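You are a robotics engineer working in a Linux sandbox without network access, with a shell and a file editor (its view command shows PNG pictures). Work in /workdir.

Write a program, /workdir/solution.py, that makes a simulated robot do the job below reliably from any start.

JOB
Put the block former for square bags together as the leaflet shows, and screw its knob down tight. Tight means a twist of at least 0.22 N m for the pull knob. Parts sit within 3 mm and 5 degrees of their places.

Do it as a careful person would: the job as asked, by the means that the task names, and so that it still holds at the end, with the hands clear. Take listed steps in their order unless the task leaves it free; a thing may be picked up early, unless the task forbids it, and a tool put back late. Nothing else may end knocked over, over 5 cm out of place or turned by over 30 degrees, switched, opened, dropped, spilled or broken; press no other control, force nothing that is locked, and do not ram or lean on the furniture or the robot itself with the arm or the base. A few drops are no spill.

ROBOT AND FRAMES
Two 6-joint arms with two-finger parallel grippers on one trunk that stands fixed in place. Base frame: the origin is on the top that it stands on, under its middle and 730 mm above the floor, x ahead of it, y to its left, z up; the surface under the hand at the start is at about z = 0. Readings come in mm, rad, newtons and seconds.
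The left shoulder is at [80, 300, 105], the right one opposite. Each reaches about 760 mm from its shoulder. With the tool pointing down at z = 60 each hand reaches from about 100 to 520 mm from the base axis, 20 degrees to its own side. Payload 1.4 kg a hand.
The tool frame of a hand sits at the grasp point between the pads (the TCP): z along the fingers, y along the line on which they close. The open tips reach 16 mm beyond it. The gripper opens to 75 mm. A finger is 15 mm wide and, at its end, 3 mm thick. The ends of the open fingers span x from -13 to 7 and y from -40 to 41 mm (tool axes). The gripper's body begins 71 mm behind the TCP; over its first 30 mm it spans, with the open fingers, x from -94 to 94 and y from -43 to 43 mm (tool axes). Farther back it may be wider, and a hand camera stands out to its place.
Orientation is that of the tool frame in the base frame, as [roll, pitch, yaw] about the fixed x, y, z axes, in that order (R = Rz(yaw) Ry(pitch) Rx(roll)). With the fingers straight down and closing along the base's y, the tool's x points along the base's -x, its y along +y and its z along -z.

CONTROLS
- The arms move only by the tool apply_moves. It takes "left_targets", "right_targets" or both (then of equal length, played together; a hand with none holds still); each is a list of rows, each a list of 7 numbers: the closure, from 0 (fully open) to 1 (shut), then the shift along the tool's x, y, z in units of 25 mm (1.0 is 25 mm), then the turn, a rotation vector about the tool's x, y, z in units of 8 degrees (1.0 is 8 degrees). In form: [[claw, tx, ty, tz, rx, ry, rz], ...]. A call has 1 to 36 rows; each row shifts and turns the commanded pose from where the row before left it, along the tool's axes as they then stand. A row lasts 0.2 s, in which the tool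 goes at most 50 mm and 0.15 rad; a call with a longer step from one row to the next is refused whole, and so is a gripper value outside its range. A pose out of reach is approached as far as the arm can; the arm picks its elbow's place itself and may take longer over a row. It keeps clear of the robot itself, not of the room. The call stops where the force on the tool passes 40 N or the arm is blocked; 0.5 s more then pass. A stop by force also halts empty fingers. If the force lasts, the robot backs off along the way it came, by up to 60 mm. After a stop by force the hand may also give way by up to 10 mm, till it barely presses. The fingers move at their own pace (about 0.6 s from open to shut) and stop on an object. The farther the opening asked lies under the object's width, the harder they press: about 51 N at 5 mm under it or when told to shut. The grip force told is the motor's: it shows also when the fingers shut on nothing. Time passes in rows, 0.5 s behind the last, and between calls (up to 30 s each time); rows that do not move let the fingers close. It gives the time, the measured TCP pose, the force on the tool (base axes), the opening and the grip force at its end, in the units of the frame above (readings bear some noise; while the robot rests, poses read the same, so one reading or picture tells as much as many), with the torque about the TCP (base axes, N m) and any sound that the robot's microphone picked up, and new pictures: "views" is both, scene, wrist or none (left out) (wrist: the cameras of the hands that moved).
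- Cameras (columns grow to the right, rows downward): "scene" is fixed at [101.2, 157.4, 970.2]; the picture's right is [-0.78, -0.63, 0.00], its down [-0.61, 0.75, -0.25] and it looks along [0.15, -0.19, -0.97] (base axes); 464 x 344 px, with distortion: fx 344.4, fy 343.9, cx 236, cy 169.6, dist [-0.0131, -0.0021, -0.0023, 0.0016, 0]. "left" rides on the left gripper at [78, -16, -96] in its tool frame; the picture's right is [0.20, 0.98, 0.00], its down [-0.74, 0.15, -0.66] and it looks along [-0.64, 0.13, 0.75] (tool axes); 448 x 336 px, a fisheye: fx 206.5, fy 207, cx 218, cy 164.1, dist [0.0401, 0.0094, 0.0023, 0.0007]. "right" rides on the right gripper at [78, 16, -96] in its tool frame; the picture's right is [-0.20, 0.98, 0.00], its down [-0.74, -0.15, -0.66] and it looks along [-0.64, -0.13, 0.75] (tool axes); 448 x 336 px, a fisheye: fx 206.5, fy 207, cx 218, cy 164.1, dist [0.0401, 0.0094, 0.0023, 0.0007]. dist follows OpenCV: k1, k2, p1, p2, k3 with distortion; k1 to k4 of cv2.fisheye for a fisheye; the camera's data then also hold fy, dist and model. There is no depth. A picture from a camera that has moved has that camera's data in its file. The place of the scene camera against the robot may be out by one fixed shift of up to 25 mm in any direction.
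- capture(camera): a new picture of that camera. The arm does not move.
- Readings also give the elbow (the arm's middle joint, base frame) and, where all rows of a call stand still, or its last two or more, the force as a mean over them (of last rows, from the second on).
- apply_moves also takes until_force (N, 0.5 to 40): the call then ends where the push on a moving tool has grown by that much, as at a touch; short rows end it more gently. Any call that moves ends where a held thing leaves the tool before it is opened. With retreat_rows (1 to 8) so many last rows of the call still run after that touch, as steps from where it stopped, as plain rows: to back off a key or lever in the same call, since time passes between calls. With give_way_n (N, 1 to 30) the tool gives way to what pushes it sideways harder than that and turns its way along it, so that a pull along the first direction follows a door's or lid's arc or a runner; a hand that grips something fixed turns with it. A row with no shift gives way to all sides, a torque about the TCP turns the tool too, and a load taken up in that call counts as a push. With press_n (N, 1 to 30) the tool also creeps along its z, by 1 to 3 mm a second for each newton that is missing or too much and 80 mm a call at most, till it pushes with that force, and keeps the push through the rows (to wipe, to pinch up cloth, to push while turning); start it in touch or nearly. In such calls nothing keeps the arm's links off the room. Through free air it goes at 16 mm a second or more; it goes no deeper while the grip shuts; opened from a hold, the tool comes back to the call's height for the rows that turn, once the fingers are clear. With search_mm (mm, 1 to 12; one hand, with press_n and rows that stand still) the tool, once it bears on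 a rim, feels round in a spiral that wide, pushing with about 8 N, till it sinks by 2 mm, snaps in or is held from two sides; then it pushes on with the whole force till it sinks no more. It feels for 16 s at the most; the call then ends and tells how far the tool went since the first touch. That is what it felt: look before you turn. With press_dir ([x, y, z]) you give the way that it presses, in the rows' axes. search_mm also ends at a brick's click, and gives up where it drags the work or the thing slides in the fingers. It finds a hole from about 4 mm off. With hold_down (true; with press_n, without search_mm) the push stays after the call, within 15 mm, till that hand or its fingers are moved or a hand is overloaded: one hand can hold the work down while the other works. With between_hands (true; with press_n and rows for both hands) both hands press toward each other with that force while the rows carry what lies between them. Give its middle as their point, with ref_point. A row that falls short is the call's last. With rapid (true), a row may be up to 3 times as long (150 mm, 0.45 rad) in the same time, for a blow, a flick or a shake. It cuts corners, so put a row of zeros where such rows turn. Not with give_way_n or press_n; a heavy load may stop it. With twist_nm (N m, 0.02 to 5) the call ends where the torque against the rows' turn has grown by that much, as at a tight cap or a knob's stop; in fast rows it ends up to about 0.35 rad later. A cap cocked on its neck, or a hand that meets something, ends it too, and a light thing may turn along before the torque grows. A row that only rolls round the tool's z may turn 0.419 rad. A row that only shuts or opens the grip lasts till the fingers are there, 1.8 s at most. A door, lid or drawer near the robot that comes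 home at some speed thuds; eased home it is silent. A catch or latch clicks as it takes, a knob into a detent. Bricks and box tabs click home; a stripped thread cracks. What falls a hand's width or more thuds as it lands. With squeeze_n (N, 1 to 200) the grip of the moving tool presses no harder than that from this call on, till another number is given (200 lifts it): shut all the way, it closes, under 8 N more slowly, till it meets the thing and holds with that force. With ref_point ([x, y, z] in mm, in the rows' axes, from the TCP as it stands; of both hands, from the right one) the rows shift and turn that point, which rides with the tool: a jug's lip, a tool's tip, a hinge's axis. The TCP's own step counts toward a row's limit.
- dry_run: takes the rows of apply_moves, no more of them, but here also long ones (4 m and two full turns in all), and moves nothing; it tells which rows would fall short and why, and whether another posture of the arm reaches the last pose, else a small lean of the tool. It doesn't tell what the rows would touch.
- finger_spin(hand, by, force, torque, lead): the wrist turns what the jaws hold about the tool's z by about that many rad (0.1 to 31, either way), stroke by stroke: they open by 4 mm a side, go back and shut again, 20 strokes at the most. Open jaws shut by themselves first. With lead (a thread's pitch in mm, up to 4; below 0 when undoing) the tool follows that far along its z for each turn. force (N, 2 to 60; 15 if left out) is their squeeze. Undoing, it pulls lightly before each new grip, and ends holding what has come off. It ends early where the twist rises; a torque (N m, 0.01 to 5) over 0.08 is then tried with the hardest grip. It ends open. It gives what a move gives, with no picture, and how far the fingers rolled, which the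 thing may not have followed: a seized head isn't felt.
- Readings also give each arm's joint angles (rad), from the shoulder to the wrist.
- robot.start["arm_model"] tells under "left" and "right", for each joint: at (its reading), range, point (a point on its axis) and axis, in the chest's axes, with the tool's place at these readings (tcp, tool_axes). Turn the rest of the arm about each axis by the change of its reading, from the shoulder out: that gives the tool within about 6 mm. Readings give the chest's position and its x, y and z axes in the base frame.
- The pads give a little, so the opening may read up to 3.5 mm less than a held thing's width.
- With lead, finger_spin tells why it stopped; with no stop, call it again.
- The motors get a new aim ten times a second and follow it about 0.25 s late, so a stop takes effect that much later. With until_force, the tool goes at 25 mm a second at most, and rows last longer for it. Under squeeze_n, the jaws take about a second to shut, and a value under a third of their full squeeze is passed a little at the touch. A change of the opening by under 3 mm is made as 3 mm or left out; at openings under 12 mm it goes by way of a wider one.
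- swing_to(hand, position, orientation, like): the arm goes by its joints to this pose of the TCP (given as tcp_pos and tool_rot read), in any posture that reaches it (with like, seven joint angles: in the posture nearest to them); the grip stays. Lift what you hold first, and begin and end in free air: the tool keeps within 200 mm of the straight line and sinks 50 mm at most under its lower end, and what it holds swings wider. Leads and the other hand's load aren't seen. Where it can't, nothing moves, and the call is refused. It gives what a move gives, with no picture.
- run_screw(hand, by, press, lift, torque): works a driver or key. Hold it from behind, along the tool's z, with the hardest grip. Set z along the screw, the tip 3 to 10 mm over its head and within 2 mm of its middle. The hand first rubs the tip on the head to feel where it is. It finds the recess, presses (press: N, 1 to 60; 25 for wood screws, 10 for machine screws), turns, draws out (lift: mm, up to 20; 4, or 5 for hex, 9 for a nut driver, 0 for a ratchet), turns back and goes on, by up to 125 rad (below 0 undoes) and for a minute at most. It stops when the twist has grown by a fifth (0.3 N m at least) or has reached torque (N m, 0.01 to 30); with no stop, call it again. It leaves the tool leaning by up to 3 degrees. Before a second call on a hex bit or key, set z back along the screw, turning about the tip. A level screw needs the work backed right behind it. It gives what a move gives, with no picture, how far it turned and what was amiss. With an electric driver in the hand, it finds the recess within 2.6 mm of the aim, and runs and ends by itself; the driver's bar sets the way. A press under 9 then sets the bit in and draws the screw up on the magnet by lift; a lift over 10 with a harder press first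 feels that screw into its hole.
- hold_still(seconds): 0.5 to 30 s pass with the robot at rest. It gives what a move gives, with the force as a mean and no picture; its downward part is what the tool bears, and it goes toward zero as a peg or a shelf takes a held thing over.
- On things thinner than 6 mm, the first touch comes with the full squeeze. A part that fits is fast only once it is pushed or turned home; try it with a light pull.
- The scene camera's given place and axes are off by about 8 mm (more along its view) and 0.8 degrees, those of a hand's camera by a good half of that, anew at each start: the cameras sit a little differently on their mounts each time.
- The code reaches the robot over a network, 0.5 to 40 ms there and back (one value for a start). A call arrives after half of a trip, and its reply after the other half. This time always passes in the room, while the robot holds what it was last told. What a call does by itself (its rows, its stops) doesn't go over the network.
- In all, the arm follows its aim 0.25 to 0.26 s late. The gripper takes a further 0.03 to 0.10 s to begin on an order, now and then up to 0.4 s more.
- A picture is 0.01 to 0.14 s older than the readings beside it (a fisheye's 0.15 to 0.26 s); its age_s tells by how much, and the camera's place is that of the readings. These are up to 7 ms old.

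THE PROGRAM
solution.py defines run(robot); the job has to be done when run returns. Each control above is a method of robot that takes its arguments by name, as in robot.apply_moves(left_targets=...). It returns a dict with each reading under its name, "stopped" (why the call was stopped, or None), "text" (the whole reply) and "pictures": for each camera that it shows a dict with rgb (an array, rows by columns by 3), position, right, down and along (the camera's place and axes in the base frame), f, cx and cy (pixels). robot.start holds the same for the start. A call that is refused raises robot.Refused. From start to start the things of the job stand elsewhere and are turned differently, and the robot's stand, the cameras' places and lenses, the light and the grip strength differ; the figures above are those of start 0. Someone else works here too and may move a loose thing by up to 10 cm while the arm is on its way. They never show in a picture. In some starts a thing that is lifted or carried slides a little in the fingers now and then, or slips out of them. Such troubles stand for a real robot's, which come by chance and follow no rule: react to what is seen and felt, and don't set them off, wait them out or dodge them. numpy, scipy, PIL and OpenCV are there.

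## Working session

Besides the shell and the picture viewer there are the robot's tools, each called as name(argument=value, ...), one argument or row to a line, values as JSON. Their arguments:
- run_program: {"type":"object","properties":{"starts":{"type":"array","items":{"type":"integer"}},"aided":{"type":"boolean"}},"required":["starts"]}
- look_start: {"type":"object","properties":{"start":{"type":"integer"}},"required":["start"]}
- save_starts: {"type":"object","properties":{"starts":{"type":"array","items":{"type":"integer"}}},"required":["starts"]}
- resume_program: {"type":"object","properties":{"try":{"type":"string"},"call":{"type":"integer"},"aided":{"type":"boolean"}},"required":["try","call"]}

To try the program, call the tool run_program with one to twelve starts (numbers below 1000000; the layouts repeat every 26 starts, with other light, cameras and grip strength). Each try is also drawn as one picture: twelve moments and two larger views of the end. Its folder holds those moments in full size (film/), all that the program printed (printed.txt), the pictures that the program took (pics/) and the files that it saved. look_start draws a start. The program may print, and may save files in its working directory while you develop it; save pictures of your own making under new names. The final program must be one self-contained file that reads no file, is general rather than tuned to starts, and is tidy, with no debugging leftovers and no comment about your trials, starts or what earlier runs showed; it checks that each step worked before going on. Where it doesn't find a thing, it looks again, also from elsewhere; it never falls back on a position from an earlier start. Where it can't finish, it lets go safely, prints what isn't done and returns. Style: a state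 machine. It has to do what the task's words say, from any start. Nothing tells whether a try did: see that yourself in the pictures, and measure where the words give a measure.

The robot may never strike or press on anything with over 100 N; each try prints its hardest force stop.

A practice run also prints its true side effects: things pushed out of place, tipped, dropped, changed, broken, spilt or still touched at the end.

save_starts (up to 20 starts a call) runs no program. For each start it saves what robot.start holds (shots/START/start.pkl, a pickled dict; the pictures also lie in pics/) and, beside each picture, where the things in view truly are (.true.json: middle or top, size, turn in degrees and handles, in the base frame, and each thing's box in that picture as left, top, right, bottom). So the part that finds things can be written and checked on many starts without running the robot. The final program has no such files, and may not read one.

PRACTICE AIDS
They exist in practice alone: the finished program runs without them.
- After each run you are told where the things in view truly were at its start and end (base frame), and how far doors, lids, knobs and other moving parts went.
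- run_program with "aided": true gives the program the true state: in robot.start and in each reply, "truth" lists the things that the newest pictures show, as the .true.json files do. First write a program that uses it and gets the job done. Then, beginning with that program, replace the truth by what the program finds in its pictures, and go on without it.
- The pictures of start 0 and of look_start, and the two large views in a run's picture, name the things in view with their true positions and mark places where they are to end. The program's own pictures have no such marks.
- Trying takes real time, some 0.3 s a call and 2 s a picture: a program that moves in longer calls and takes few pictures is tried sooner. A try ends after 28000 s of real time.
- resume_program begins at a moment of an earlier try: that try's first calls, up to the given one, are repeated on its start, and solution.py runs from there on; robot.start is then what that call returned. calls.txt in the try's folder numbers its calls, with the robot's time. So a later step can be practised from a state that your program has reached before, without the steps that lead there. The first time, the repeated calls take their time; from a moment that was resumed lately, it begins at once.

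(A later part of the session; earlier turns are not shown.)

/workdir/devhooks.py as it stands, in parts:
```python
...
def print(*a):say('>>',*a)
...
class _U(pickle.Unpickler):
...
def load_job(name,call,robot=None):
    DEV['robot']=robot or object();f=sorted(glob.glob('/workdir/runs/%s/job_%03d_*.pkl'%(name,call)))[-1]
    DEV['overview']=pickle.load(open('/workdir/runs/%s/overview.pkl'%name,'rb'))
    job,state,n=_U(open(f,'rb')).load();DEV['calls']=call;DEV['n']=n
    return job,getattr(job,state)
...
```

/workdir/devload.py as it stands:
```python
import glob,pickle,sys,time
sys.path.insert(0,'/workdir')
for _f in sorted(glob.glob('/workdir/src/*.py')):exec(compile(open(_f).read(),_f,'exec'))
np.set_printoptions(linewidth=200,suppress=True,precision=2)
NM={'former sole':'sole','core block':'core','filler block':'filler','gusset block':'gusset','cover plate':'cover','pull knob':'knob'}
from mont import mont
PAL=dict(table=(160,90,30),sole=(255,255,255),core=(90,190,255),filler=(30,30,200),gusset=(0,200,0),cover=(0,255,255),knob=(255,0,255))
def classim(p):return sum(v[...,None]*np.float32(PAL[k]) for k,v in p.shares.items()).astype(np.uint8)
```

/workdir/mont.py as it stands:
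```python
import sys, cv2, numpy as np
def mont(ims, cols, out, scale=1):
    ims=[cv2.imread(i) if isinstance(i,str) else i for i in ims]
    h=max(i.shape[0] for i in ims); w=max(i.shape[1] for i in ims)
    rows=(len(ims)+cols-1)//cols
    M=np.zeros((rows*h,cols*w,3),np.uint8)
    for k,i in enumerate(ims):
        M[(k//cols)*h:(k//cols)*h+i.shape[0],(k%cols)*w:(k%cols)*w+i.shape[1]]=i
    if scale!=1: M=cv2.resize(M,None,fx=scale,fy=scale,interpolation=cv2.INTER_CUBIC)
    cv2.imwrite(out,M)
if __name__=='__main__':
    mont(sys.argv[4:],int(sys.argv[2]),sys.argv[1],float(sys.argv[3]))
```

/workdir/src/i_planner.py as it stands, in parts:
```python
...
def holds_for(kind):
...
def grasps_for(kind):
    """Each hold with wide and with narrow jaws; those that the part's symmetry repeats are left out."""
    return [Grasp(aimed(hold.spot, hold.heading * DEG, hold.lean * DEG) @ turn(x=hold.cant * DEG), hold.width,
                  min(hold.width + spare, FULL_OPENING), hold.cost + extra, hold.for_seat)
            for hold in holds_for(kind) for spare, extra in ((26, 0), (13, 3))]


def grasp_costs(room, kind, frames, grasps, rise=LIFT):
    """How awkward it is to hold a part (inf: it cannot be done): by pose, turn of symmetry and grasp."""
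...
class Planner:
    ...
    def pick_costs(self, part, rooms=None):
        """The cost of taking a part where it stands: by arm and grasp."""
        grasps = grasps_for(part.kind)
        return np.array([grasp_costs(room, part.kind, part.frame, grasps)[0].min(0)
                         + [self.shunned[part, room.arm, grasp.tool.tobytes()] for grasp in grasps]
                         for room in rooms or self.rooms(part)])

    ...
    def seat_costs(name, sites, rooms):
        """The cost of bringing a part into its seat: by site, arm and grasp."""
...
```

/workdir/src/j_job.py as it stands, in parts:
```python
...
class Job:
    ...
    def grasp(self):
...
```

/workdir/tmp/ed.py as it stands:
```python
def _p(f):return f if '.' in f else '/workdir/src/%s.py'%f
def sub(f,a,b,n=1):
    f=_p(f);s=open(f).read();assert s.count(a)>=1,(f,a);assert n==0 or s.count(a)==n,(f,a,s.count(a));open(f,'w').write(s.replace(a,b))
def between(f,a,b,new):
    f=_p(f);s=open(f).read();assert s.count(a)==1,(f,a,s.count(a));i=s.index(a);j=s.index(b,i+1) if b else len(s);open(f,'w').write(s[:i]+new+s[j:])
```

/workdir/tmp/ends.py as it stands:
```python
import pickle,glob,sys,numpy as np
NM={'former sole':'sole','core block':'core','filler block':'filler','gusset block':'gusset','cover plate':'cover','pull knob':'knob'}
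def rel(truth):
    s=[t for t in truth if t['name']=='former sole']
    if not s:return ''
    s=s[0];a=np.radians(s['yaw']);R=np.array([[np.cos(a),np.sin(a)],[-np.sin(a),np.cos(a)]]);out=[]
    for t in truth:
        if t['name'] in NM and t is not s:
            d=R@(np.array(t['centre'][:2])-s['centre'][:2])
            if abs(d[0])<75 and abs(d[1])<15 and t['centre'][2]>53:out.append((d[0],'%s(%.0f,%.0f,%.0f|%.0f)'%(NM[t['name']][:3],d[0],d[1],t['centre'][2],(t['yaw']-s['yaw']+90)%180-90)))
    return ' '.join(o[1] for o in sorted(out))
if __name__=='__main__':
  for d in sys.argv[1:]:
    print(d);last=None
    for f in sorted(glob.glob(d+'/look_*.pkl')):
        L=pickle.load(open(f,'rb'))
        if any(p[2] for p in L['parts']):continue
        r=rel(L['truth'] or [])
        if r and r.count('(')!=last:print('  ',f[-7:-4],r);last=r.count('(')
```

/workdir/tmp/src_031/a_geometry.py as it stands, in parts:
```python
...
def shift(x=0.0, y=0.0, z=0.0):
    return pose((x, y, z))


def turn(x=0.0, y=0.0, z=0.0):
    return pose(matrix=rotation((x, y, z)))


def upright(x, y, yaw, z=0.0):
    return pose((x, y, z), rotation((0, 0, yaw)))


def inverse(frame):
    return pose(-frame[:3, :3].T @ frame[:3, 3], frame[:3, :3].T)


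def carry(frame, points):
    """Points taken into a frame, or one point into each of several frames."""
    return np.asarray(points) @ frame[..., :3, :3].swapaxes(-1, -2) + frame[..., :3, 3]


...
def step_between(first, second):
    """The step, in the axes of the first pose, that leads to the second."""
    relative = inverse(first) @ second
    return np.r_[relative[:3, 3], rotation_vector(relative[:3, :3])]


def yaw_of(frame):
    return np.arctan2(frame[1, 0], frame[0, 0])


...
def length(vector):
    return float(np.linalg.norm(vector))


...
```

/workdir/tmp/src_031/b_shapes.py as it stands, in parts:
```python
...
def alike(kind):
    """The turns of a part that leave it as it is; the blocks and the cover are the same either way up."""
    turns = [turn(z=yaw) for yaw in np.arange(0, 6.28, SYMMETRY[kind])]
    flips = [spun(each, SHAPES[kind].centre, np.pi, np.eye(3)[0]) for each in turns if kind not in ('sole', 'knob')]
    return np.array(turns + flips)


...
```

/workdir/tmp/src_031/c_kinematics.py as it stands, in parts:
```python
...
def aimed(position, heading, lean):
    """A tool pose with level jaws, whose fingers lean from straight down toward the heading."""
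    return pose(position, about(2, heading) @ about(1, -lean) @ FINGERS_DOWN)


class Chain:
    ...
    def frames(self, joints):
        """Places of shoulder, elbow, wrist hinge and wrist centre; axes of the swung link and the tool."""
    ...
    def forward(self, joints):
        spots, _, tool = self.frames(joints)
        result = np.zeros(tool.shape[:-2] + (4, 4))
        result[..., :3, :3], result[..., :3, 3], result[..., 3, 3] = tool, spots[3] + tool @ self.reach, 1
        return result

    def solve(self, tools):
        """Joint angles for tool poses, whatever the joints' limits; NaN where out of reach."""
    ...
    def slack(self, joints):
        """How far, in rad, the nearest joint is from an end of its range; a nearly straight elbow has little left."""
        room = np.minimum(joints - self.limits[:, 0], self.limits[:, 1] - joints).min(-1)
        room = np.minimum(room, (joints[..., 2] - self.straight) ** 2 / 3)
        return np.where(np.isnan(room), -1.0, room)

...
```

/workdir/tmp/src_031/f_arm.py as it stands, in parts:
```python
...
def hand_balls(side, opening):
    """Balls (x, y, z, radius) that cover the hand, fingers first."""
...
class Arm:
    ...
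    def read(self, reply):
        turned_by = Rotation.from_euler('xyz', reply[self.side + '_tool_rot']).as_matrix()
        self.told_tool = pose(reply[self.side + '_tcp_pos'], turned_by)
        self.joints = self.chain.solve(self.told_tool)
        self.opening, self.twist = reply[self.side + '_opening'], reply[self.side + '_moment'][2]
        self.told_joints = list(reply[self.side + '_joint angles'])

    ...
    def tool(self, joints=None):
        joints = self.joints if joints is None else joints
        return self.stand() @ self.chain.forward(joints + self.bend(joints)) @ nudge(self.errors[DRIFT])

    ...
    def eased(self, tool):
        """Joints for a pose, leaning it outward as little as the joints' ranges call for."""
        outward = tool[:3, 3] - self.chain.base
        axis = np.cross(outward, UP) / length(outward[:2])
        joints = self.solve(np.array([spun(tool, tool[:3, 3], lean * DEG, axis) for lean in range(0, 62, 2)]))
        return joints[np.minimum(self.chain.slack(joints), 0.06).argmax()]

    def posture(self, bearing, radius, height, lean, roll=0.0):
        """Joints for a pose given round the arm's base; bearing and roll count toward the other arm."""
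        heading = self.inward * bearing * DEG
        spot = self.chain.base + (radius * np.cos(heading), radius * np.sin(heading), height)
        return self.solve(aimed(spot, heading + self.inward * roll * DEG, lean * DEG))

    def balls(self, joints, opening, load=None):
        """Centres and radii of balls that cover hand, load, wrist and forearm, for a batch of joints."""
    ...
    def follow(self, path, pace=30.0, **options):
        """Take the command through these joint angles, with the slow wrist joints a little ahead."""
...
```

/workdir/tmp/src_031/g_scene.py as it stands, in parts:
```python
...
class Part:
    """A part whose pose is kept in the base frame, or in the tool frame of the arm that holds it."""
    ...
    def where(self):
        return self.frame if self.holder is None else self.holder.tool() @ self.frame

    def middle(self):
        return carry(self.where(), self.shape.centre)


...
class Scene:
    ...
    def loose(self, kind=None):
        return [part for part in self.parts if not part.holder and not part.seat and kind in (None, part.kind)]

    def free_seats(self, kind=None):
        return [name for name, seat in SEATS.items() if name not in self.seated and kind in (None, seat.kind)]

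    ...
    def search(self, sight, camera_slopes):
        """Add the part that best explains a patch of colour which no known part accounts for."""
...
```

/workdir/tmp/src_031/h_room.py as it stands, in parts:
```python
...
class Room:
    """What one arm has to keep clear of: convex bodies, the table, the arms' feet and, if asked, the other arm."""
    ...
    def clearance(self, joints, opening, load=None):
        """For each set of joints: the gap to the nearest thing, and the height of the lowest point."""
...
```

View /workdir/tmp/v.png

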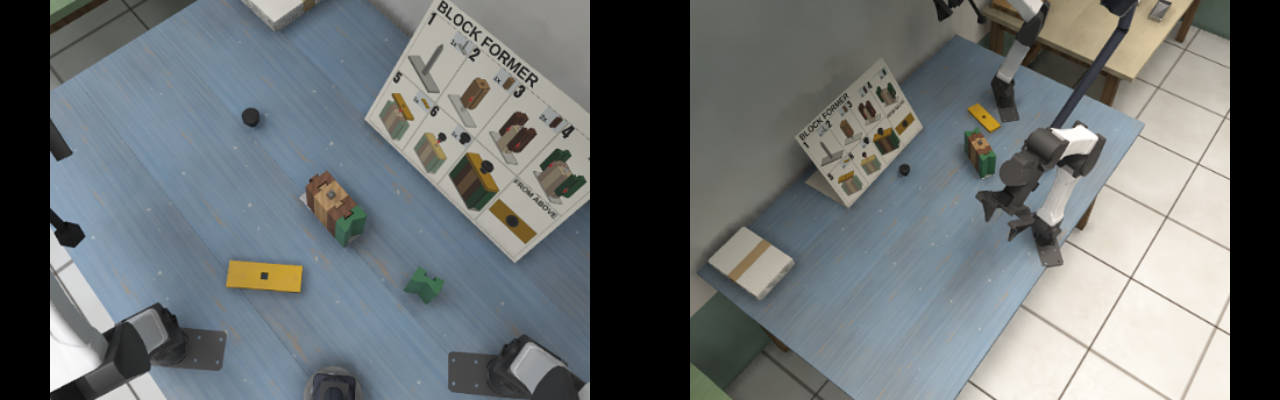

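```bash
cd /workdir && cat > /tmp/a.py <<'EOF'
exec(open('/workdir/devload.py').read());exec(open('/workdir/devhooks.py').read())
np.set_printoptions(precision=1,suppress=True,linewidth=200)
def say(*a):pass
P=builtins.print
job,st=load_job('033_start92',332);pl=job.planner;sc=job.scene
P('site',pl.site[:2,3],yaw_of(pl.site)/DEG,'leaflet',sc.leaflet[:2,3],yaw_of(sc.leaflet)/DEG,'wall',sc.wall[:2,3],yaw_of(sc.wall)/DEG)
g=sc.loose('gusset')[0];P(pl.pick_costs(g).min(1))
for n in sc.free_seats():P(n,pl.seat_costs(n,pl.site,pl.rooms()).min(2),pl.seat_costs(n,pl.site,pl.rooms(empty=True)).min(2))
job,st=load_job('033_start92',37);pl=job.planner;sc=job.scene
P('site',pl.site[:2,3],yaw_of(pl.site)/DEG,[(p.kind,p.middle().round()) for p in sc.parts])
for n in SEATS:P(n,pl.seat_costs(n,pl.site,pl.rooms(empty=True)).min(2))
sites=np.array([upright(x,y,yaw*DEG) for x in range(150,380,25) for y in range(-100,101,25) for yaw in range(45,136,15) if all(230<length((x,y,0)-a.chain.base)<430 for a in pl.arms)])
rooms=pl.rooms(empty=True)
C=np.array([pl.seat_costs(n,sites,rooms).min((1,2)) for n in SEATS]).T
for i in np.argsort(C.sum(1))[::12][:22]:P(sites[i,:2,3],round(yaw_of(sites[i])/DEG),C[i])
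EOF
OMP_NUM_THREADS=1 python3 /tmp/a.py
```

```text
site [329.9  28.3] -135.12566462371984 leaflet [ 471. -245.] -134.7 wall [ 570.5 -343.5] -134.7
[0.2 1. ]
second gusset [[inf inf]] [[inf 1.2]]
cover [[inf 0.4]] [[inf 0.3]]
knob [[0.3 0.3]] [[0.3 0.3]]
site [325.  25.] 45.0 [('gusset', array([309., 342.,  50.])), ('sole', array([454.,  49.,  62.])), ('cover', array([ 308., -153.,    6.])), ('knob', array([528., 211.,  17.])), ('filler', array([312., 143.,  50.])), ('gusset', array([ 186., -149.,   50.])), ('core', array([170.,  87.,  50.])), ('filler', array([191., -18.,  50.]))]
sole [[0.2 0.2]]
core [[inf 0.2]]
first filler [[inf 0.5]]
second filler [[inf 0.1]]
first gusset [[inf 1.2]]
second gusset [[inf 0.1]]
cover [[inf 0.3]]
knob [[0.3 0.3]]
[150.  50.] 90 [0.2 0.1 0.1 0.1 0.1 0.1 0.2 0.3]
[275.   0.] 135 [0.2 0.1 0.1 0.1 0.1 0.1 0.2 0.3]
[300. -25.] 60 [0.2 0.1 0.1 0.1 0.1 0.1 0.2 0.3]
[250.  75.] 105 [0.2 0.1 0.1 0.1 0.1 0.1 0.2 0.3]
[175.   0.] 90 [0.2 0.1 0.1 0.1 0.1 0.1 0.2 0.3]
[175.  25.] 90 [0.2 0.1 0.1 0.1 0.1 0.1 0.2 0.3]
[175.  50.] 135 [0.2 0.1 0.1 0.1 0.1 0.1 0.2 0.3]
[250. -75.] 75 [0.2 0.1 0.1 0.1 0.1 0.1 0.2 0.3]
[200.   0.] 45 [0.2 0.1 0.1 0.1 0.1 0.1 0.2 0.3]
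[250.  25.] 75 [0.2 0.1 0.1 0.1 0.1 0.1 0.2 0.3]
[200.   0.] 135 [0.2 0.1 0.1 0.1 0.1 0.1 0.2 0.3]
[300.  25.] 120 [0.2 0.1 0.1 0.1 0.1 0.1 0.2 0.3]
[225. -25.] 105 [0.2 0.1 0.1 0.1 0.1 0.1 0.2 0.3]
[225.   0.] 45 [0.2 0.1 0.1 0.1 0.1 0.1 0.2 0.3]
[225.  25.] 75 [0.2 0.1 0.1 0.1 0.1 0.1 0.2 0.3]
[250. -75.] 60 [0.2 0.1 0.1 0.1 0.1 0.1 0.2 0.3]
[300.  50.] 120 [0.2 0.1 0.1 0.1 0.1 0.1 0.2 0.3]
[200.  25.] 45 [0.2 0.1 0.1 0.2 0.1 0.1 0.2 0.3]
[325. -25.] 75 [0.2 0.1 0.1 0.1 0.5 0.1 0.2 0.3]
[225.  50.] 75 [0.2 0.1 0.1 0.1 0.5 0.1 0.2 0.3]
[275. -25.] 105 [0.2 0.1 0.1 0.1 0.1 0.5 0.2 0.3]
[150. -75.] 60 [0.2 0.1 0.1 0.1 0.1 0.5 0.2 0.3]
```

```bash
cd /workdir && cat > /tmp/a.py <<'EOF'
exec(open('/workdir/devload.py').read());exec(open('/workdir/devhooks.py').read())
np.set_printoptions(precision=1,suppress=True,linewidth=200)
def say(*a):pass
P=builtins.print
job,st=load_job('033_start94',322);pl=job.planner;sc=job.scene
c=sc.loose('cover')[0];P(c.frame[:2,3],yaw_of(c.frame)/DEG,'former',pl.site[:2,3],yaw_of(pl.site)/DEG,[a.chain.base for a in pl.arms])
H=holds_for('cover');G=grasps_for('cover')
for room in pl.rooms(c):
    C=grasp_costs(room,'cover',c.frame,G)[0]
    for t,i in zip(*np.unravel_index(np.argsort(C.ravel())[:40:3],C.shape)):
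        if np.isfinite(C[t,i]):
            T=c.frame@alike('cover')[t]@G[i].tool;j=room.arm.solve(T)
            P(room.arm.side,t,H[i//2].spot[0],H[i//2].lean,H[i//2].cant,i%2,'cost %.1f'%C[t,i],T[:3,3],T[:3,2].round(2),'slack %.2f'%room.arm.chain.slack(j),room.clearance(j[None],G[i].opening))
import collections
n=collections.Counter()
for f in glob.glob('/workdir/runs/03[12]*/job_*_align.pkl')[::3]:
    try:j=_U(open(f,'rb')).load()[0]
    except Exception as e:continue
    if j.part.kind in('filler','gusset'):n[j.part.kind,int(np.sign(j.move.grasp.tool[0,2]))]+=1
P(n)
EOF
OMP_NUM_THREADS=1 python3 /tmp/a.py; cat src/c_kinematics.py | sed -n 1,97p; grep -h "meet the robot" runs/0[23]*/log.txt | cut -c1-30 | wc -l;  grep -l "meet the robot" runs/0[23]*/log.txt
```

```text
[ 149.  -230.7] 116.46705938007777 former [203.4 -29.4] -74.76264065701088 [array([ 60. , 300.2,   0. ]), array([  60. , -299.8,    0. ])]
right 0 40 0 0 0 cost 6.3 [ 131.1 -194.9   18.4] [-0. -0. -1.] slack 0.51 [[6.3 2.3]]
right 0 40 10 0 1 cost 9.5 [ 131.1 -194.9   19.2] [-0.1  0.2 -1. ] slack 0.46 [[4.6 2.5]]
right 0 40 -15 -6 0 cost 10.8 [ 131.1 -194.9   22.8] [ 0.  -0.3 -1. ] slack 0.46 [[12.4  1.9]]
right 0 40 0 -6 1 cost 12.5 [ 131.1 -194.9   21.8] [-0.1 -0.1 -1. ] slack 0.52 [[17.3  2.4]]
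right 0 40 22 -6 1 cost 15.7 [ 131.1 -194.9   22.8] [-0.3  0.3 -0.9] slack 0.48 [[3.3 2.7]]
Counter({('gusset', 1): 10, ('filler', 1): 10, ('filler', -1): 10, ('gusset', -1): 7})
# ----------------------------------------------------------------------------
# Kinematics of one arm, as its motors read it; every function takes batches
# ----------------------------------------------------------------------------
MOVING_JOINTS = [0, 1, 3, 4, 5, 6]
FINGERS_DOWN = np.diag([-1.0, 1.0, -1.0])


def about(axis, angles):
    angles = np.asarray(angles, float)
    result = np.zeros(angles.shape + (3, 3))
    a, b = (axis + 1) % 3, (axis + 2) % 3
    result[..., axis, axis] = 1
    result[..., a, a] = result[..., b, b] = np.cos(angles)
    result[..., b, a] = np.sin(angles)
    result[..., a, b] = -np.sin(angles)
    return result


def aimed(position, heading, lean):
    """A tool pose with level jaws, whose fingers lean from straight down toward the heading."""
    return pose(position, about(2, heading) @ about(1, -lean) @ FINGERS_DOWN)


class Chain:
    """Base turn, three parallel hinges, a side swing and a roll, measured from the arm model."""

    def __init__(self, model, chest):
        at = np.array(model['at'])[MOVING_JOINTS]
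        points = np.array(model['point'])[MOVING_JOINTS] + chest
        axes = np.array(model['axis'])[MOVING_JOINTS]
        self.limits = np.array(model['range'])[MOVING_JOINTS]
        self.sign = -np.sign(axes[0, 2])
        self.base = points[0] * (1, 1, 0)
        wrist = points[5] + axes[5] * ((points[4] - points[5]) @ axes[5])
        heading = about(2, -self.sign * at[0])
        spots = [self.base, points[1], points[2], points[3], wrist]
        hinges = np.r_[0, np.cumsum(at[1:4])]
        self.links = np.array([(heading @ about(1, hinge)).T @ (end - start) * (1, 0, 1)
                               for hinge, start, end in zip(hinges, spots, spots[1:])])
        self.slants = np.arctan2(self.links[1:3, 0], self.links[1:3, 2])
        self.straight = self.slants[0] - self.slants[1]
        self.reach = np.zeros(3)
        self.reach = self.forward(at)[:3, :3].T @ (np.array(model['tcp']) + chest - wrist)

    def frames(self, joints):
        """Places of shoulder, elbow, wrist hinge and wrist centre; axes of the swung link and the tool."""
        joints = np.asarray(joints, float)
        heading = about(2, -self.sign * joints[..., 0])
        hinges = np.cumsum(joints[..., 1:4], -1)
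        spots = [self.base + heading @ self.links[0]]
        for index in range(3):
            spots.append(spots[-1] + (heading @ about(1, hinges[..., index])) @ self.links[index + 1])
        swung = heading @ about(1, hinges[..., 2] - np.pi) @ about(0, self.sign * (joints[..., 4] - np.pi / 2))
        return spots, swung, swung @ about(2, self.sign * joints[..., 5]) @ FINGERS_DOWN

    def forward(self, joints):
        spots, _, tool = self.frames(joints)
        result = np.zeros(tool.shape[:-2] + (4, 4))
        result[..., :3, :3], result[..., :3, 3], result[..., 3, 3] = tool, spots[3] + tool @ self.reach, 1
        return result

    def solve(self, tools):
        """Joint angles for tool poses, whatever the joints' limits; NaN where out of reach."""
        tools = np.asarray(tools, float)
        wrist = tools[..., :3, 3] - tools[..., :3, :3] @ self.reach - self.base
        heading = np.arctan2(wrist[..., 1], wrist[..., 0])
        rest = about(2, -heading) @ tools[..., :3, :3] @ FINGERS_DOWN
        swing = np.arcsin(np.clip(-rest[..., 1, 2], -1, 1))
        last = np.arctan2(rest[..., 0, 2], rest[..., 2, 2]) + np.pi
        roll = np.arctan2(rest[..., 1, 0], rest[..., 1, 1])
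        hinge = (about(2, -heading) @ wrist[..., None])[..., 0] - about(1, last) @ self.links[3] - self.links[0]
        span = np.hypot(hinge[..., 0], hinge[..., 2])
        upper, fore = np.linalg.norm(self.links[1:3], axis=1)
        with np.errstate(invalid='ignore'):
            bend = np.arccos((span ** 2 - upper ** 2 - fore ** 2) / (2 * upper * fore))
        first = (np.arctan2(hinge[..., 0], hinge[..., 2]) - self.slants[0]
                 - np.arctan2(fore * np.sin(bend), upper + fore * np.cos(bend)))
        second = bend + self.straight
        return np.stack([-self.sign * heading, first, second, wrap(last - first - second),
                         np.pi / 2 + self.sign * swing, self.sign * roll], -1)

    def slack(self, joints):
        """How far, in rad, the nearest joint is from an end of its range; a nearly straight elbow has little left."""
        room = np.minimum(joints - self.limits[:, 0], self.limits[:, 1] - joints).min(-1)
        room = np.minimum(room, (joints[..., 2] - self.straight) ** 2 / 3)
        return np.where(np.isnan(room), -1.0, room)

    def gravity(self, joints):
        """Rough torques of the arm's own weight about its joints, in N m."""
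        (shoulder, elbow, hinge, wrist), swung, tool = self.frames(joints)
        lumps = [(1.2, (shoulder + elbow) / 2), (1.0, (elbow + hinge) / 2), (0.85, wrist),
                 (0.7, wrist + tool @ (9.0, 0.0, 70.0))]
        across = about(2, -self.sign * np.asarray(joints)[..., 0])[..., 1]
        axes = [(shoulder, across, 0), (elbow, across, 1), (hinge, across, 2), (wrist, self.sign * swung[..., 0], 3)]
        torques = [sum((np.cross(centre - point, -9.81e-3 * mass * UP) * axis).sum(-1) for mass, centre in lumps[first:])
                   for point, axis, first in axes]
        return np.stack([0 * torques[0]] + torques + [0 * torques[0]], -1)
32
runs/025_start42/log.txt
runs/031_start79/log.txt
runs/033_start94/log.txt
```

```bash
cd /workdir && cat > /tmp/a.py <<'EOF'
exec(open('/workdir/devload.py').read());exec(open('/workdir/devhooks.py').read())
np.set_printoptions(precision=1,suppress=True,linewidth=200)
def say(*a):pass
P=builtins.print
job,st=load_job('033_start92',37);pl=job.planner;sc=job.scene
sites=np.array([upright(x,y,yaw*DEG) for x in range(150,380,50) for y in range(-100,101,50) for yaw in range(45,136,45) if all(230<length((x,y,0)-a.chain.base)<430 for a in pl.arms)])
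import collections
names=list(SEATS)
for name,others in (('core',['sole']),('first filler',['sole','core','second filler']),('first gusset',['sole','core','second filler','first filler','second gusset']),('cover',names[:6])):
    seat=SEATS[name];H=holds_for(seat.kind);G=grasps_for(seat.kind);idx=[i for i,g in enumerate(G) if g.for_seat][::2]
    n0=0;n1=0;d=0
    for s in sites:
        for a in pl.arms:
            r0=Room(sc,a,[],with_other=False);r1=Room(sc,a,[Part(SEATS[o].kind,s@SEATS[o].place) for o in others],with_other=False)
            c0,c1=[grasp_costs(r,seat.kind,s@seat.place,[G[i] for i in idx],seat.slide+12)[0].min(0) for r in (r0,r1)]
            n0=n0+np.isfinite(c0);n1=n1+np.isfinite(c1)
            with np.errstate(invalid='ignore'):d=d+np.where(np.isfinite(c1),c1-c0,0)
    P(name,[(H[i//2].heading,H[i//2].lean,int(a),int(b),round(x/max(b,1),1)) for i,a,b,x in zip(idx,n0,n1,d)])
EOF
OMP_NUM_THREADS=1 python3 /tmp/a.py; grep -h "REACH" runs/025_start42/log.txt runs/031_start79/log.txt | cut -c1-220
```

```text
core [(0, 24, 53, 53, np.float64(0.0)), (0, 29, 59, 59, np.float64(0.0)), (0, 35, 58, 58, np.float64(0.0))]
first filler [(0, 24, 29, 29, np.float64(0.0)), (0, 29, 35, 35, np.float64(0.0)), (0, 35, 34, 34, np.float64(0.0)), (0, 45, 35, 35, np.float64(0.8)), (180, 24, 27, 27, np.float64(0.0)), (180, 29, 27, 27, np.float64(0.0)), (180, 35, 27, 27, np.float64(0.0)), (180, 45, 25, 25, np.float64(0.0))]
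first gusset [(0, 24, 26, 26, np.float64(0.0)), (0, 29, 32, 32, np.float64(0.0)), (0, 35, 37, 0, np.float64(0.0)), (0, 45, 39, 0, np.float64(0.0)), (180, 24, 26, 26, np.float64(0.0)), (180, 29, 25, 25, np.float64(0.0)), (180, 35, 25, 25, np.float64(0.0)), (180, 45, 24, 24, np.float64(0.0))]
cover [(0, 10, 67, 67, np.float64(0.0)), (0, 16, 78, 78, np.float64(0.0)), (0, 22, 81, 81, np.float64(0.0)), (0, 29, 80, 80, np.float64(0.0)), (0, 36, 76, 76, np.float64(0.0))]
[371 t634] REACH ["right hand out of reach, approached as far as the arm can: row 3 (row 3: the arm would meet the robot's body; short by 4.0 mm and 0.0 rad)"]
[383 t668] REACH ["right hand out of reach, approached as far as the arm can: row 4 (row 4: the arm would meet the robot's body; short by 3.0 mm and 0.017 rad)"]
[399 t708] REACH ["right hand out of reach, approached as far as the arm can: row 2 (row 2: the arm would meet the robot's body; short by 4.0 mm and 0.0 rad)"]
[417 t749] REACH ["right hand out of reach, approached as far as the arm can: row 2 (row 2: the arm would meet the robot's body; short by 4.0 mm and 0.0 rad)"]
[429 t783] REACH ["right hand out of reach, approached as far as the arm can: row 3 (row 3: the arm would meet the robot's body; short by 8.0 mm and 0.017 rad)"]
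[446 t823] REACH ["right hand out of reach, approached as far as the arm can: row 2 (row 2: the arm would meet the robot's body; short by 4.0 mm and 0.0 rad)"]
[462 t862] REACH ["right hand out of reach, approached as far as the arm can: row 3 (row 3: the arm would meet the robot's body; short by 3.0 mm and 0.017 rad)"]
[477 t900] REACH ["right hand out of reach, approached as far as the arm can: row 3 (row 3: the arm would meet the robot's body; short by 3.0 mm and 0.017 rad)"]
[325 t628] REACH ["left hand out of reach, approached as far as the arm can: row 2 (row 2: the arm would meet the robot's body; short by 3.0 mm and 0.0 rad)"]
```

```bash
cd /workdir && cat > /tmp/e1.py <<'EOF'
exec(open('tmp/ed.py').read())
between('i_planner', "    faces = {'core'", "        holds += [Hold((x, 0, 87), heading, lean", """    faces = {'core': [(0, 0, -14, 35)], 'filler': [(0, -2, -11, 45), (180, 2, 4, 45)],
             'gusset': [(0, 2.5, -8, 29), (180, 5, 8, 45)]}
    for heading, x, shallow, steepest in faces[kind]:
""")
EOF
python3 /tmp/e1.py; cat > tmp/exp.py <<'EOF'
def run(robot):
    rig=Rig(robot);rng=np.random.default_rng(1);out=[]
    for arm in rig.arms:
        tool=arm.tool()
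        arm.follow([arm.eased(shift(z=h)@tool) for h in np.linspace(15,200,9)]+[arm.posture(*PARKING[0])])
    arm=rig.arms[1]
    while len(out)<900:
        r,b=rng.uniform(85,190),rng.uniform(-40,110)*DEG;z=rng.choice([19,19,25,87,87])
        if rng.random()<.25:p=np.array([rng.uniform(20,170),rng.uniform(-170,90),z])
        else:p=arm.chain.base+(r*np.cos(b),r*np.sin(b),z)
        T=aimed(p,rng.uniform(-np.pi,np.pi),rng.uniform(-15,45)*DEG)@turn(x=rng.choice([0,0,6,-6])*DEG)
        j=arm.chain.solve(T);j0=arm.chain.solve(shift(z=130)@T)
        if not(arm.chain.slack(j)>.04 and arm.chain.slack(j0)>.0):continue
        c,rad=arm.balls(j[None],75.);g=(cdist(c[0],[(*arm.chain.base[:2],zz) for zz in(15,60,105)]).min(1)-rad-68).min()
        g2=min((np.abs(c[0][:,:2]).max(1)-rad-np.where(c[0][:,2]<110,50,36)).min(),99)
        if not -25<min(g,g2)<45:continue
        marks=list(arm.chain.forward(np.linspace(arm.joints,j0,7)[1:]))+[shift(z=h)@T for h in(90,60,40,20,10,0)]
        rows=[];cur=arm.command
        for m in marks:rows.append(arm.row(step_between(cur,m)));cur=m
        try:rep=robot.dry_run(right_targets=rows)['text']
        except robot.Refused as e:rep='REFUSED %s'%e
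        out.append((marks,rep,g,g2))
    pickle.dump(out,open('dry.pkl','wb'))
EOF
```

```text
(no output)
```

run_program(
  starts=[94],
  aided=true,
)

```text
start 94: the program ran to its end; ended at 20 s after 902 calls; force stops 0; side effects: none; picture: runs/034_start94/film.png
truly, at the start (base frame, mm): former sole middle [545.0, 316.0, 63.0], turned 36.0 degrees; core block middle [485.0, 432.0, 50.0], turned 74.0 degrees; filler block middle [281.0, 232.0, 50.0], turned 32.0 degrees; gusset block middle [398.0, 287.0, 50.0], turned 102.0 degrees; filler block middle [364.0, -24.0, 50.0], turned 107.0 degrees; gusset block middle [275.0, 112.0, 50.0], turned 80.0 degrees; cover plate middle [111.0, -159.0, 6.0], turned -64.0 degrees; pull knob middle [470.0, -27.0, 18.0], turned -45.0 degrees; leaflet middle [597.0, -132.0, 133.0], turned -133.0 degrees
truly, at the end (base frame, mm): former sole middle [545.0, 316.0, 63.0], turned 36.0 degrees; core block middle [485.0, 432.0, 50.0], turned 74.0 degrees; filler block middle [281.0, 232.0, 50.0], turned 32.0 degrees; gusset block middle [398.0, 287.0, 50.0], turned 102.0 degrees; filler block middle [364.0, -24.0, 50.0], turned 107.0 degrees; gusset block middle [275.0, 112.0, 50.0], turned 80.0 degrees; cover plate middle [111.0, -159.0, 6.0], turned -64.0 degrees; pull knob middle [470.0, -27.0, 18.0], turned -45.0 degrees
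```

```bash
cd /workdir && : > tmp/exp.py; python3 - <<'EOF'
import pickle,collections,re
D=pickle.load(open('runs/034_start94/dry.pkl','rb'))
c=collections.Counter(re.sub(r'[\d.]+','#',d[1])[:330] for d in D)
for k,v in c.most_common(6):print(v,k)
print([d[1] for d in D if 'body' in d[1]][3])
EOF
```

```text
613 every row is in reach
35 right hand would fall short: row #, #, #, # (row #: the arm would meet the robot's body; short by # mm and # rad; no clear posture reaches the last pose from here)
20 right hand would fall short: row #, #, # (row #: the arm would meet the robot's body; short by # mm and # rad; no clear posture reaches the last pose from here; it does with the tool turned by [-#, #, #] rad about the base axes)
15 right hand would fall short: row #, # (row #: the arm would meet the robot's body; short by # mm and # rad; no clear posture reaches the last pose from here; it does with the tool turned by [-#, #, #] rad about the base axes)
13 right hand would fall short: row #, #, # (row #: the arm would meet the robot's body; short by # mm and # rad; no clear posture reaches the last pose from here)
13 right hand would fall short: row # (row #: the arm would meet the robot's body; short by # mm and # rad; no clear posture reaches the last pose from here; it does with the tool turned by [-#, #, -#] rad about the base axes)
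right hand would fall short: row 10, 11, 12 (row 10: the arm would meet the robot's body; short by 20.0 mm and 0.0 rad; no clear posture reaches the last pose from here)
```

```bash
cd /workdir && cat > tmp/dry.py <<'EOF'
exec(open('/workdir/devload.py').read());exec(open('/workdir/devhooks.py').read())
import re
np.set_printoptions(precision=1,suppress=True,linewidth=200)
def say(*a):pass
P=builtins.print
job,st=load_job('033_start94',322);arm=job.rig.arms[1];arm.errors[:]=0
D=pickle.load(open('runs/034_start94/dry.pkl','rb'));T=[];Y=[]
for marks,rep,g,g2 in D:
    if 'every row' in rep:T.append(marks[-1]);Y.append(0);continue
    if 'body' not in rep:continue
    r=int(re.search(r'\(row (\d+)',rep)[1])
    T.append(marks[r-1]);Y.append(1)
    if r>6:T.append(marks[r-2]);Y.append(0)
T=np.array(T);Y=np.array(Y);J=arm.chain.solve(T)
C,R=arm.balls(J,63.)
base=arm.chain.base
gb=(np.linalg.norm(C[:,:,None]-np.array([(*base[:2],z) for z in(15,60,105)]),axis=3).min(2)-R-68)
gp=(np.abs(C[...,:2]).max(2)-R-np.where(C[...,2]<110,50,36))
nearb=gb.min(1)<gp.min(1)
if __name__=='__main__':
  for name,m,g in(('base',nearb,gb),('post',~nearb,gp)):
    P(name,m.sum(),Y[m].sum())
    for lo in range(-30,70,8):
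        k=m&(g.min(1)>=lo)&(g.min(1)<lo+8);P('  ',lo,k.sum(),Y[k].sum(),collections.Counter(g.argmin(1)[k&(Y==1)].tolist()).most_common(4))
  P(hand_balls('right',63).shape)
EOF
OMP_NUM_THREADS=1 python3 tmp/dry.py
```

```text
base 827 225
   -30 13 11 [(68, 11)]
   -22 77 40 [(68, 40)]
   -14 114 43 [(68, 24), (60, 8), (23, 7), (47, 3)]
   -6 122 46 [(47, 10), (68, 10), (63, 9), (60, 8)]
   2 130 36 [(23, 7), (63, 5), (47, 5), (60, 5)]
   10 143 26 [(63, 6), (68, 5), (47, 3), (23, 3)]
   18 80 14 [(63, 4), (68, 3), (60, 2), (47, 1)]
   26 81 9 [(47, 3), (63, 2), (56, 2), (20, 1)]
   34 45 0 []
   42 22 0 []
   50 0 0 []
   58 0 0 []
   66 0 0 []
post 360 62
   -30 15 5 [(51, 2), (70, 2), (0, 1)]
   -22 55 14 [(51, 3), (20, 2), (70, 2), (49, 2)]
   -14 46 10 [(70, 4), (20, 2), (49, 1), (68, 1)]
   -6 46 9 [(70, 3), (51, 2), (26, 2), (23, 1)]
   2 40 7 [(70, 6), (68, 1)]
   10 63 12 [(70, 10), (68, 1), (44, 1)]
   18 43 3 [(70, 3)]
   26 28 2 [(44, 2)]
   34 17 0 []
   42 7 0 []
   50 0 0 []
   58 0 0 []
   66 0 0 []
(69, 4)
```

```bash
cd /workdir && cat > tmp/dry2.py <<'EOF'
exec(open('/workdir/tmp/dry.py').read().split("if __name__")[0])
from scipy.optimize import minimize
rng=np.random.default_rng(0)
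(sh,el,hi,wr),sw,ax=arm.chain.frames(J)
def dist(p,x):
    B=x[4:].reshape(-1,4);c=T[:,None,:3,3]+B[:,:3]@T[:,:3,:3].transpose(0,2,1)
    if p=='base':
        z=np.clip(c[...,2],x[0],x[1]);d=np.sqrt(((c[...,:2]-base[:2]-(x[2],x[3]))**2).sum(-1)+(c[...,2]-z)**2)
    else:
        z=np.clip(c[...,2],x[0],x[1]);d=np.sqrt(((c[...,:2]-(x[2],x[3]))**2).sum(-1)+(c[...,2]-z)**2)
    return (d-B[:,3]).min(1)
for p,m in(('base',gp.min(1)>45),('post',gb.min(1)>45)):
  for k in(1,2,3,4):
    best=None
    for tr in range(8):
        x0=np.r_[20,100 if p=='base' else 400,0,0,np.c_[rng.normal(0,30,k),rng.normal(0,15,k),rng.uniform(-160,0,k),np.full(k,90)].ravel()]
        for s in(6,2.):
            f=lambda x:np.logaddexp(0,dist(p,x)[m]*(2*Y[m]-1)/s).sum()
            r=minimize(f,x0,method='L-BFGS-B',options=dict(maxiter=150));x0=r.x
        if best is None or r.fun<best.fun:best=r
    x=best.x;P(p,m.sum(),Y[m].sum(),k,'loss %.0f'%best.fun,'errors',((dist(p,x)<0)!=Y)[m].sum(),x[:4],x[4:].reshape(-1,4).round().tolist(),flush=True)
EOF
OMP_NUM_THREADS=1 timeout 550 python3 tmp/dry2.py
```

```text
base 673 169 1 loss 1107 errors 165 [20.  90.5 -1.2  3.1] [[-19.0, 6.0, -77.0, 137.0]]
base 673 169 2 loss 341 errors 109 [20.  79.7 -5.4  1.7] [[-38.0, 2.0, -55.0, 147.0], [101.0, 23.0, -96.0, 78.0]]
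base 673 169 3 loss 309 errors 98 [20.  78.6 -6.2  2.8] [[-21.0, 13.0, -64.0, 132.0], [-43.0, -5.0, -50.0, 146.0], [102.0, 24.0, -95.0, 78.0]]
base 673 169 4 loss 287 errors 95 [15.3 82.4 -6.3  1.9] [[95.0, 25.0, -115.0, 82.0], [-30.0, -25.0, -49.0, 124.0], [-31.0, 9.0, -64.0, 139.0], [108.0, 26.0, -74.0, 64.0]]
post 253 31 1 loss 187 errors 41 [ 20.  400.  -13.9  -2.7] [[-30.0, -6.0, -93.0, 115.0]]
post 253 31 2 loss 152 errors 41 [ 20.  400.   -4.1  -6. ] [[-39.0, 7.0, -104.0, 95.0], [-20.0, -45.0, -23.0, 78.0]]
post 253 31 3 loss 140 errors 38 [ 20.  400.  -13.9  -8.3] [[-80.0, 51.0, -92.0, 54.0], [-22.0, -10.0, -72.0, 109.0], [-31.0, 90.0, -226.0, 7.0]]
post 253 31 4 loss 125 errors 39 [  4.8 400.  -10.6  -3.8] [[5.0, -78.0, 8.0, 55.0], [-95.0, -94.0, 20.0, 8.0], [-12.0, 32.0, -28.0, 67.0], [-49.0, 11.0, -122.0, 95.0]]
```

```bash
cd /workdir && cat > tmp/dry3.py <<'EOF'
exec(open('/workdir/tmp/dry.py').read().split("if __name__")[0])
P(collections.Counter(int(re.search(r'\(row (\d+)',d[1])[1]) for d in D if 'body' in d[1]))
B=[]
for marks,rep,g,g2 in D:
    if 'body' in rep:
        r=int(re.search(r'\(row (\d+)',rep)[1]);s=float(re.search(r'short by ([\d.]+)',rep)[1])
        if r>6:B.append(shift(z=s)@marks[r-1])
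B=np.array(B);JB=arm.chain.solve(B)
if __name__=='__main__':
  for t,j in list(zip(B,JB))[:45]:
    (sh,el,hi,wr),sw,ax=arm.chain.frames(j)
    P('base in tool',carry(inverse(t),base+(0,0,60)).round(),'sh',carry(inverse(t),sh).round(),'r %.0f z %.0f'%(length(t[:2,3]-base[:2]),t[2,3]),'post %.0f'%length(t[:2,3]),(j/DEG).round())
EOF
OMP_NUM_THREADS=1 python3 tmp/dry3.py
```

```text
Counter({10: 73, 9: 70, 12: 47, 11: 47, 8: 45, 7: 5})
base in tool [  72. -112.  -46.] sh [ 43. -89. -78.] r 140 z 74 post 393 [  6. -46. 146.  66. 124.  74.]
base in tool [   8. -129.    6.] sh [  -1. -106.  -36.] r 128 z 80 post 344 [-14. -38. 140.  71.  90.  68.]
base in tool [  30. -132.    8.] sh [  16. -112.  -34.] r 134 z 74 post 175 [ 86. -32. 138.  71. 101.  73.]
base in tool [ 68. 127.  -7.] sh [ 46. 113. -48.] r 144 z 65 post 163 [ 87. -27. 138.  68.  69. -70.]
base in tool [  53. -145.  -51.] sh [  30. -126.  -90.] r 161 z 33 post 166 [ 88. -27. 145.  55. 111.  71.]
base in tool [ 55. 123.  10.] sh [ 40. 107. -34.] r 134 z 73 post 217 [ 75. -28. 137.  69.  87. -54.]
base in tool [182.  13. -50.] sh [144.  14. -82.] r 186 z 93 post 336 [ 12. -34. 137.  53.  80.  -9.]
base in tool [ 72. 101. -11.] sh [ 48.  84. -50.] r 124 z 74 post 386 [-26. -40. 141.  69.  73. -59.]
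base in tool [67. 90. 39.] sh [46. 74. -2.] r 107 z 113 post 284 [ 36. -39. 132.  80.  80. -54.]
base in tool [84. 76. -7.] sh [ 55.  60. -43.] r 110 z 88 post 226 [ 53. -47. 141.  73.  70. -54.]
base in tool [111.  75. -30.] sh [ 78.  63. -65.] r 136 z 81 post 381 [-31. -42. 142.  65.  64. -49.]
base in tool [-48. 151. -35.] sh [-45. 131. -79.] r 160 z 30 post 150 [132. -24. 146.  58.  95. -87.]
base in tool [ 63. 103.   1.] sh [ 44.  87. -42.] r 120 z 70 post 407 [-33. -34. 140.  69.  83. -52.]
base in tool [  84. -121.  -34.] sh [  58. -107.  -74.] r 151 z 49 post 155 [111. -28. 142.  60. 113.  62.]
base in tool [ 63. 107.  -7.] sh [ 43.  90. -49.] r 125 z 67 post 350 [  4. -36. 141.  68.  79. -57.]
base in tool [  19. -143.    6.] sh [  14. -122.  -39.] r 143 z 77 post 192 [ 44. -25. 137.  69.  78.  53.]
base in tool [159.  22. -26.] sh [141.  17. -71.] r 160 z 32 post 316 [ 29. -10. 136.  56.  96.  -2.]
base in tool [ 51. 151. -52.] sh [ 26. 131. -89.] r 166 z 40 post 155 [ 69. -27. 144.  57.  61. -79.]
base in tool [-107.  124.   10.] sh [-96. 105. -34.] r 163 z 78 post 348 [  29.  -32.  139.   71.   94. -112.]
base in tool [116.  88. -43.] sh [ 80.  69. -72.] r 145 z 104 post 322 [-11. -48. 141.  67.  53. -59.]
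base in tool [ 84. -75. -80.] sh [  49.  -62. -112.] r 135 z 34 post 353 [ 26. -46. 155.  54. 121.  50.]
base in tool [  67. -106.    1.] sh [ 44. -87. -38.] r 122 z 88 post 224 [ 75. -40. 138.  74. 113.  70.]
base in tool [-119.  133.  -44.] sh [-103.  115.  -86.] r 183 z 40 post 143 [ 106.  -28.  148.   57.  100. -111.]
base in tool [ 78. -61. -24.] sh [ 53. -50. -65.] r 102 z 52 post 234 [ 60. -41. 147.  65.  96.  33.]
base in tool [78. 76. 12.] sh [ 53.  62. -28.] r 105 z 91 post 362 [-12. -42. 138.  74.  80. -45.]
base in tool [156. -42. -77.] sh [ 115.  -34. -104.] r 177 z 84 post 422 [-19. -46. 145.  48.  93.  13.]
base in tool [  51. -120.    8.] sh [ 31. -96. -29.] r 124 z 100 post 370 [  1. -43. 137.  77. 113.  81.]
base in tool [  91.  107. -111.] sh [  54.   88. -137.] r 178 z 41 post 422 [-34. -45. 156.  41.  61. -49.]
base in tool [127.  76. -15.] sh [111.  68. -60.] r 147 z 38 post 376 [  3. -13. 137.  59.  91. -23.]
base in tool [ 67. 111. -55.] sh [ 37.  91. -88.] r 141 z 57 post 370 [-32. -40. 148.  64.  53. -77.]
base in tool [-77. 147. -46.] sh [-65. 127. -90.] r 170 z 35 post 261 [ 73. -25. 148.  56. 105. -90.]
base in tool [   5. -129.   10.] sh [  -6. -105.  -31.] r 127 z 84 post 179 [ 93. -40. 139.  74. 103.  86.]
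base in tool [-75. 129.   1.] sh [-68. 109. -43.] r 149 z 71 post 422 [ -6. -33. 142.  70.  97. -94.]
base in tool [106.  88. -43.] sh [ 71.  67. -70.] r 138 z 103 post 168 [ 72. -54. 143.  68.  56. -59.]
base in tool [ 82. -51. -40.] sh [ 60. -43. -83.] r 98 z 26 post 353 [-17. -33. 150.  59.  92.  24.]
base in tool [  47. -115.   22.] sh [ 29. -93. -18.] r 119 z 103 post 189 [ 87. -42. 135.  76.  98.  63.]
base in tool [135. -50. -80.] sh [  96.  -41. -110.] r 164 z 59 post 427 [-20. -45. 149.  48. 102.  21.]
base in tool [ -96. -141.  -40.] sh [ -83. -121.  -83.] r 174 z 43 post 156 [ 53. -28. 148.  58.  77.  99.]
base in tool [ 66. 358. -46.] sh [ 45. 338. -86.] r 367 z 45 post 98 [ 84.  21.  98.  58.  66. -81.]
base in tool [  7. 157.  -0.] sh [ -4. 137. -44.] r 157 z 61 post 152 [ 98. -25. 138.  67.  79. -83.]
base in tool [ 49. 147. -68.] sh [  22.  127. -104.] r 167 z 30 post 140 [ 85. -27. 148.  53.  57. -79.]
base in tool [  73. -102.   -0.] sh [ 48. -80. -36.] r 120 z 97 post 256 [ 52. -47. 139.  72. 107.  60.]
base in tool [ 68. 118. -68.] sh [  34.  102. -100.] r 152 z 49 post 195 [ 35. -31. 148.  62.  46. -83.]
base in tool [ 162.   87. -162.] sh [ 120.   80. -186.] r 243 z 30 post 99 [ 74. -24. 151.  20.  67. -23.]
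base in tool [ 51. 144. -73.] sh [  24.  120. -106.] r 168 z 42 post 169 [ 57. -34. 149.  53.  57. -77.]
```

```bash
cd /workdir && ls && wc -l src/*.py && ls runs | tail -30
```

```text
__pycache__
cam.py
dev.py
devhooks.py
devload.py
kin.py
kinfit.py
kinfit2.py
meas.py
meas2.py
mont.py
pics
runs
shapes_dev.py
shots
solution.py
src
start0
t_kin.py
tmp
tri.py
    91 src/a_geometry.py
   259 src/b_shapes.py
    97 src/c_kinematics.py
   227 src/d_vision.py
    39 src/e_belief.py
   242 src/f_arm.py
   525 src/g_scene.py
   105 src/h_room.py
   251 src/i_planner.py
   557 src/j_job.py
  2393 total
031_start78
031_start79
031_start80
031_start81
031_start82
032_start70
032_start74
032_start76
032_start83
032_start84
032_start85
032_start86
032_start87
032_start88
032_start89
032_start90
032_start91
033_start100
033_start101
033_start102
033_start103
033_start92
033_start93
033_start94
033_start95
033_start96
033_start97
033_start98
033_start99
034_start94
```

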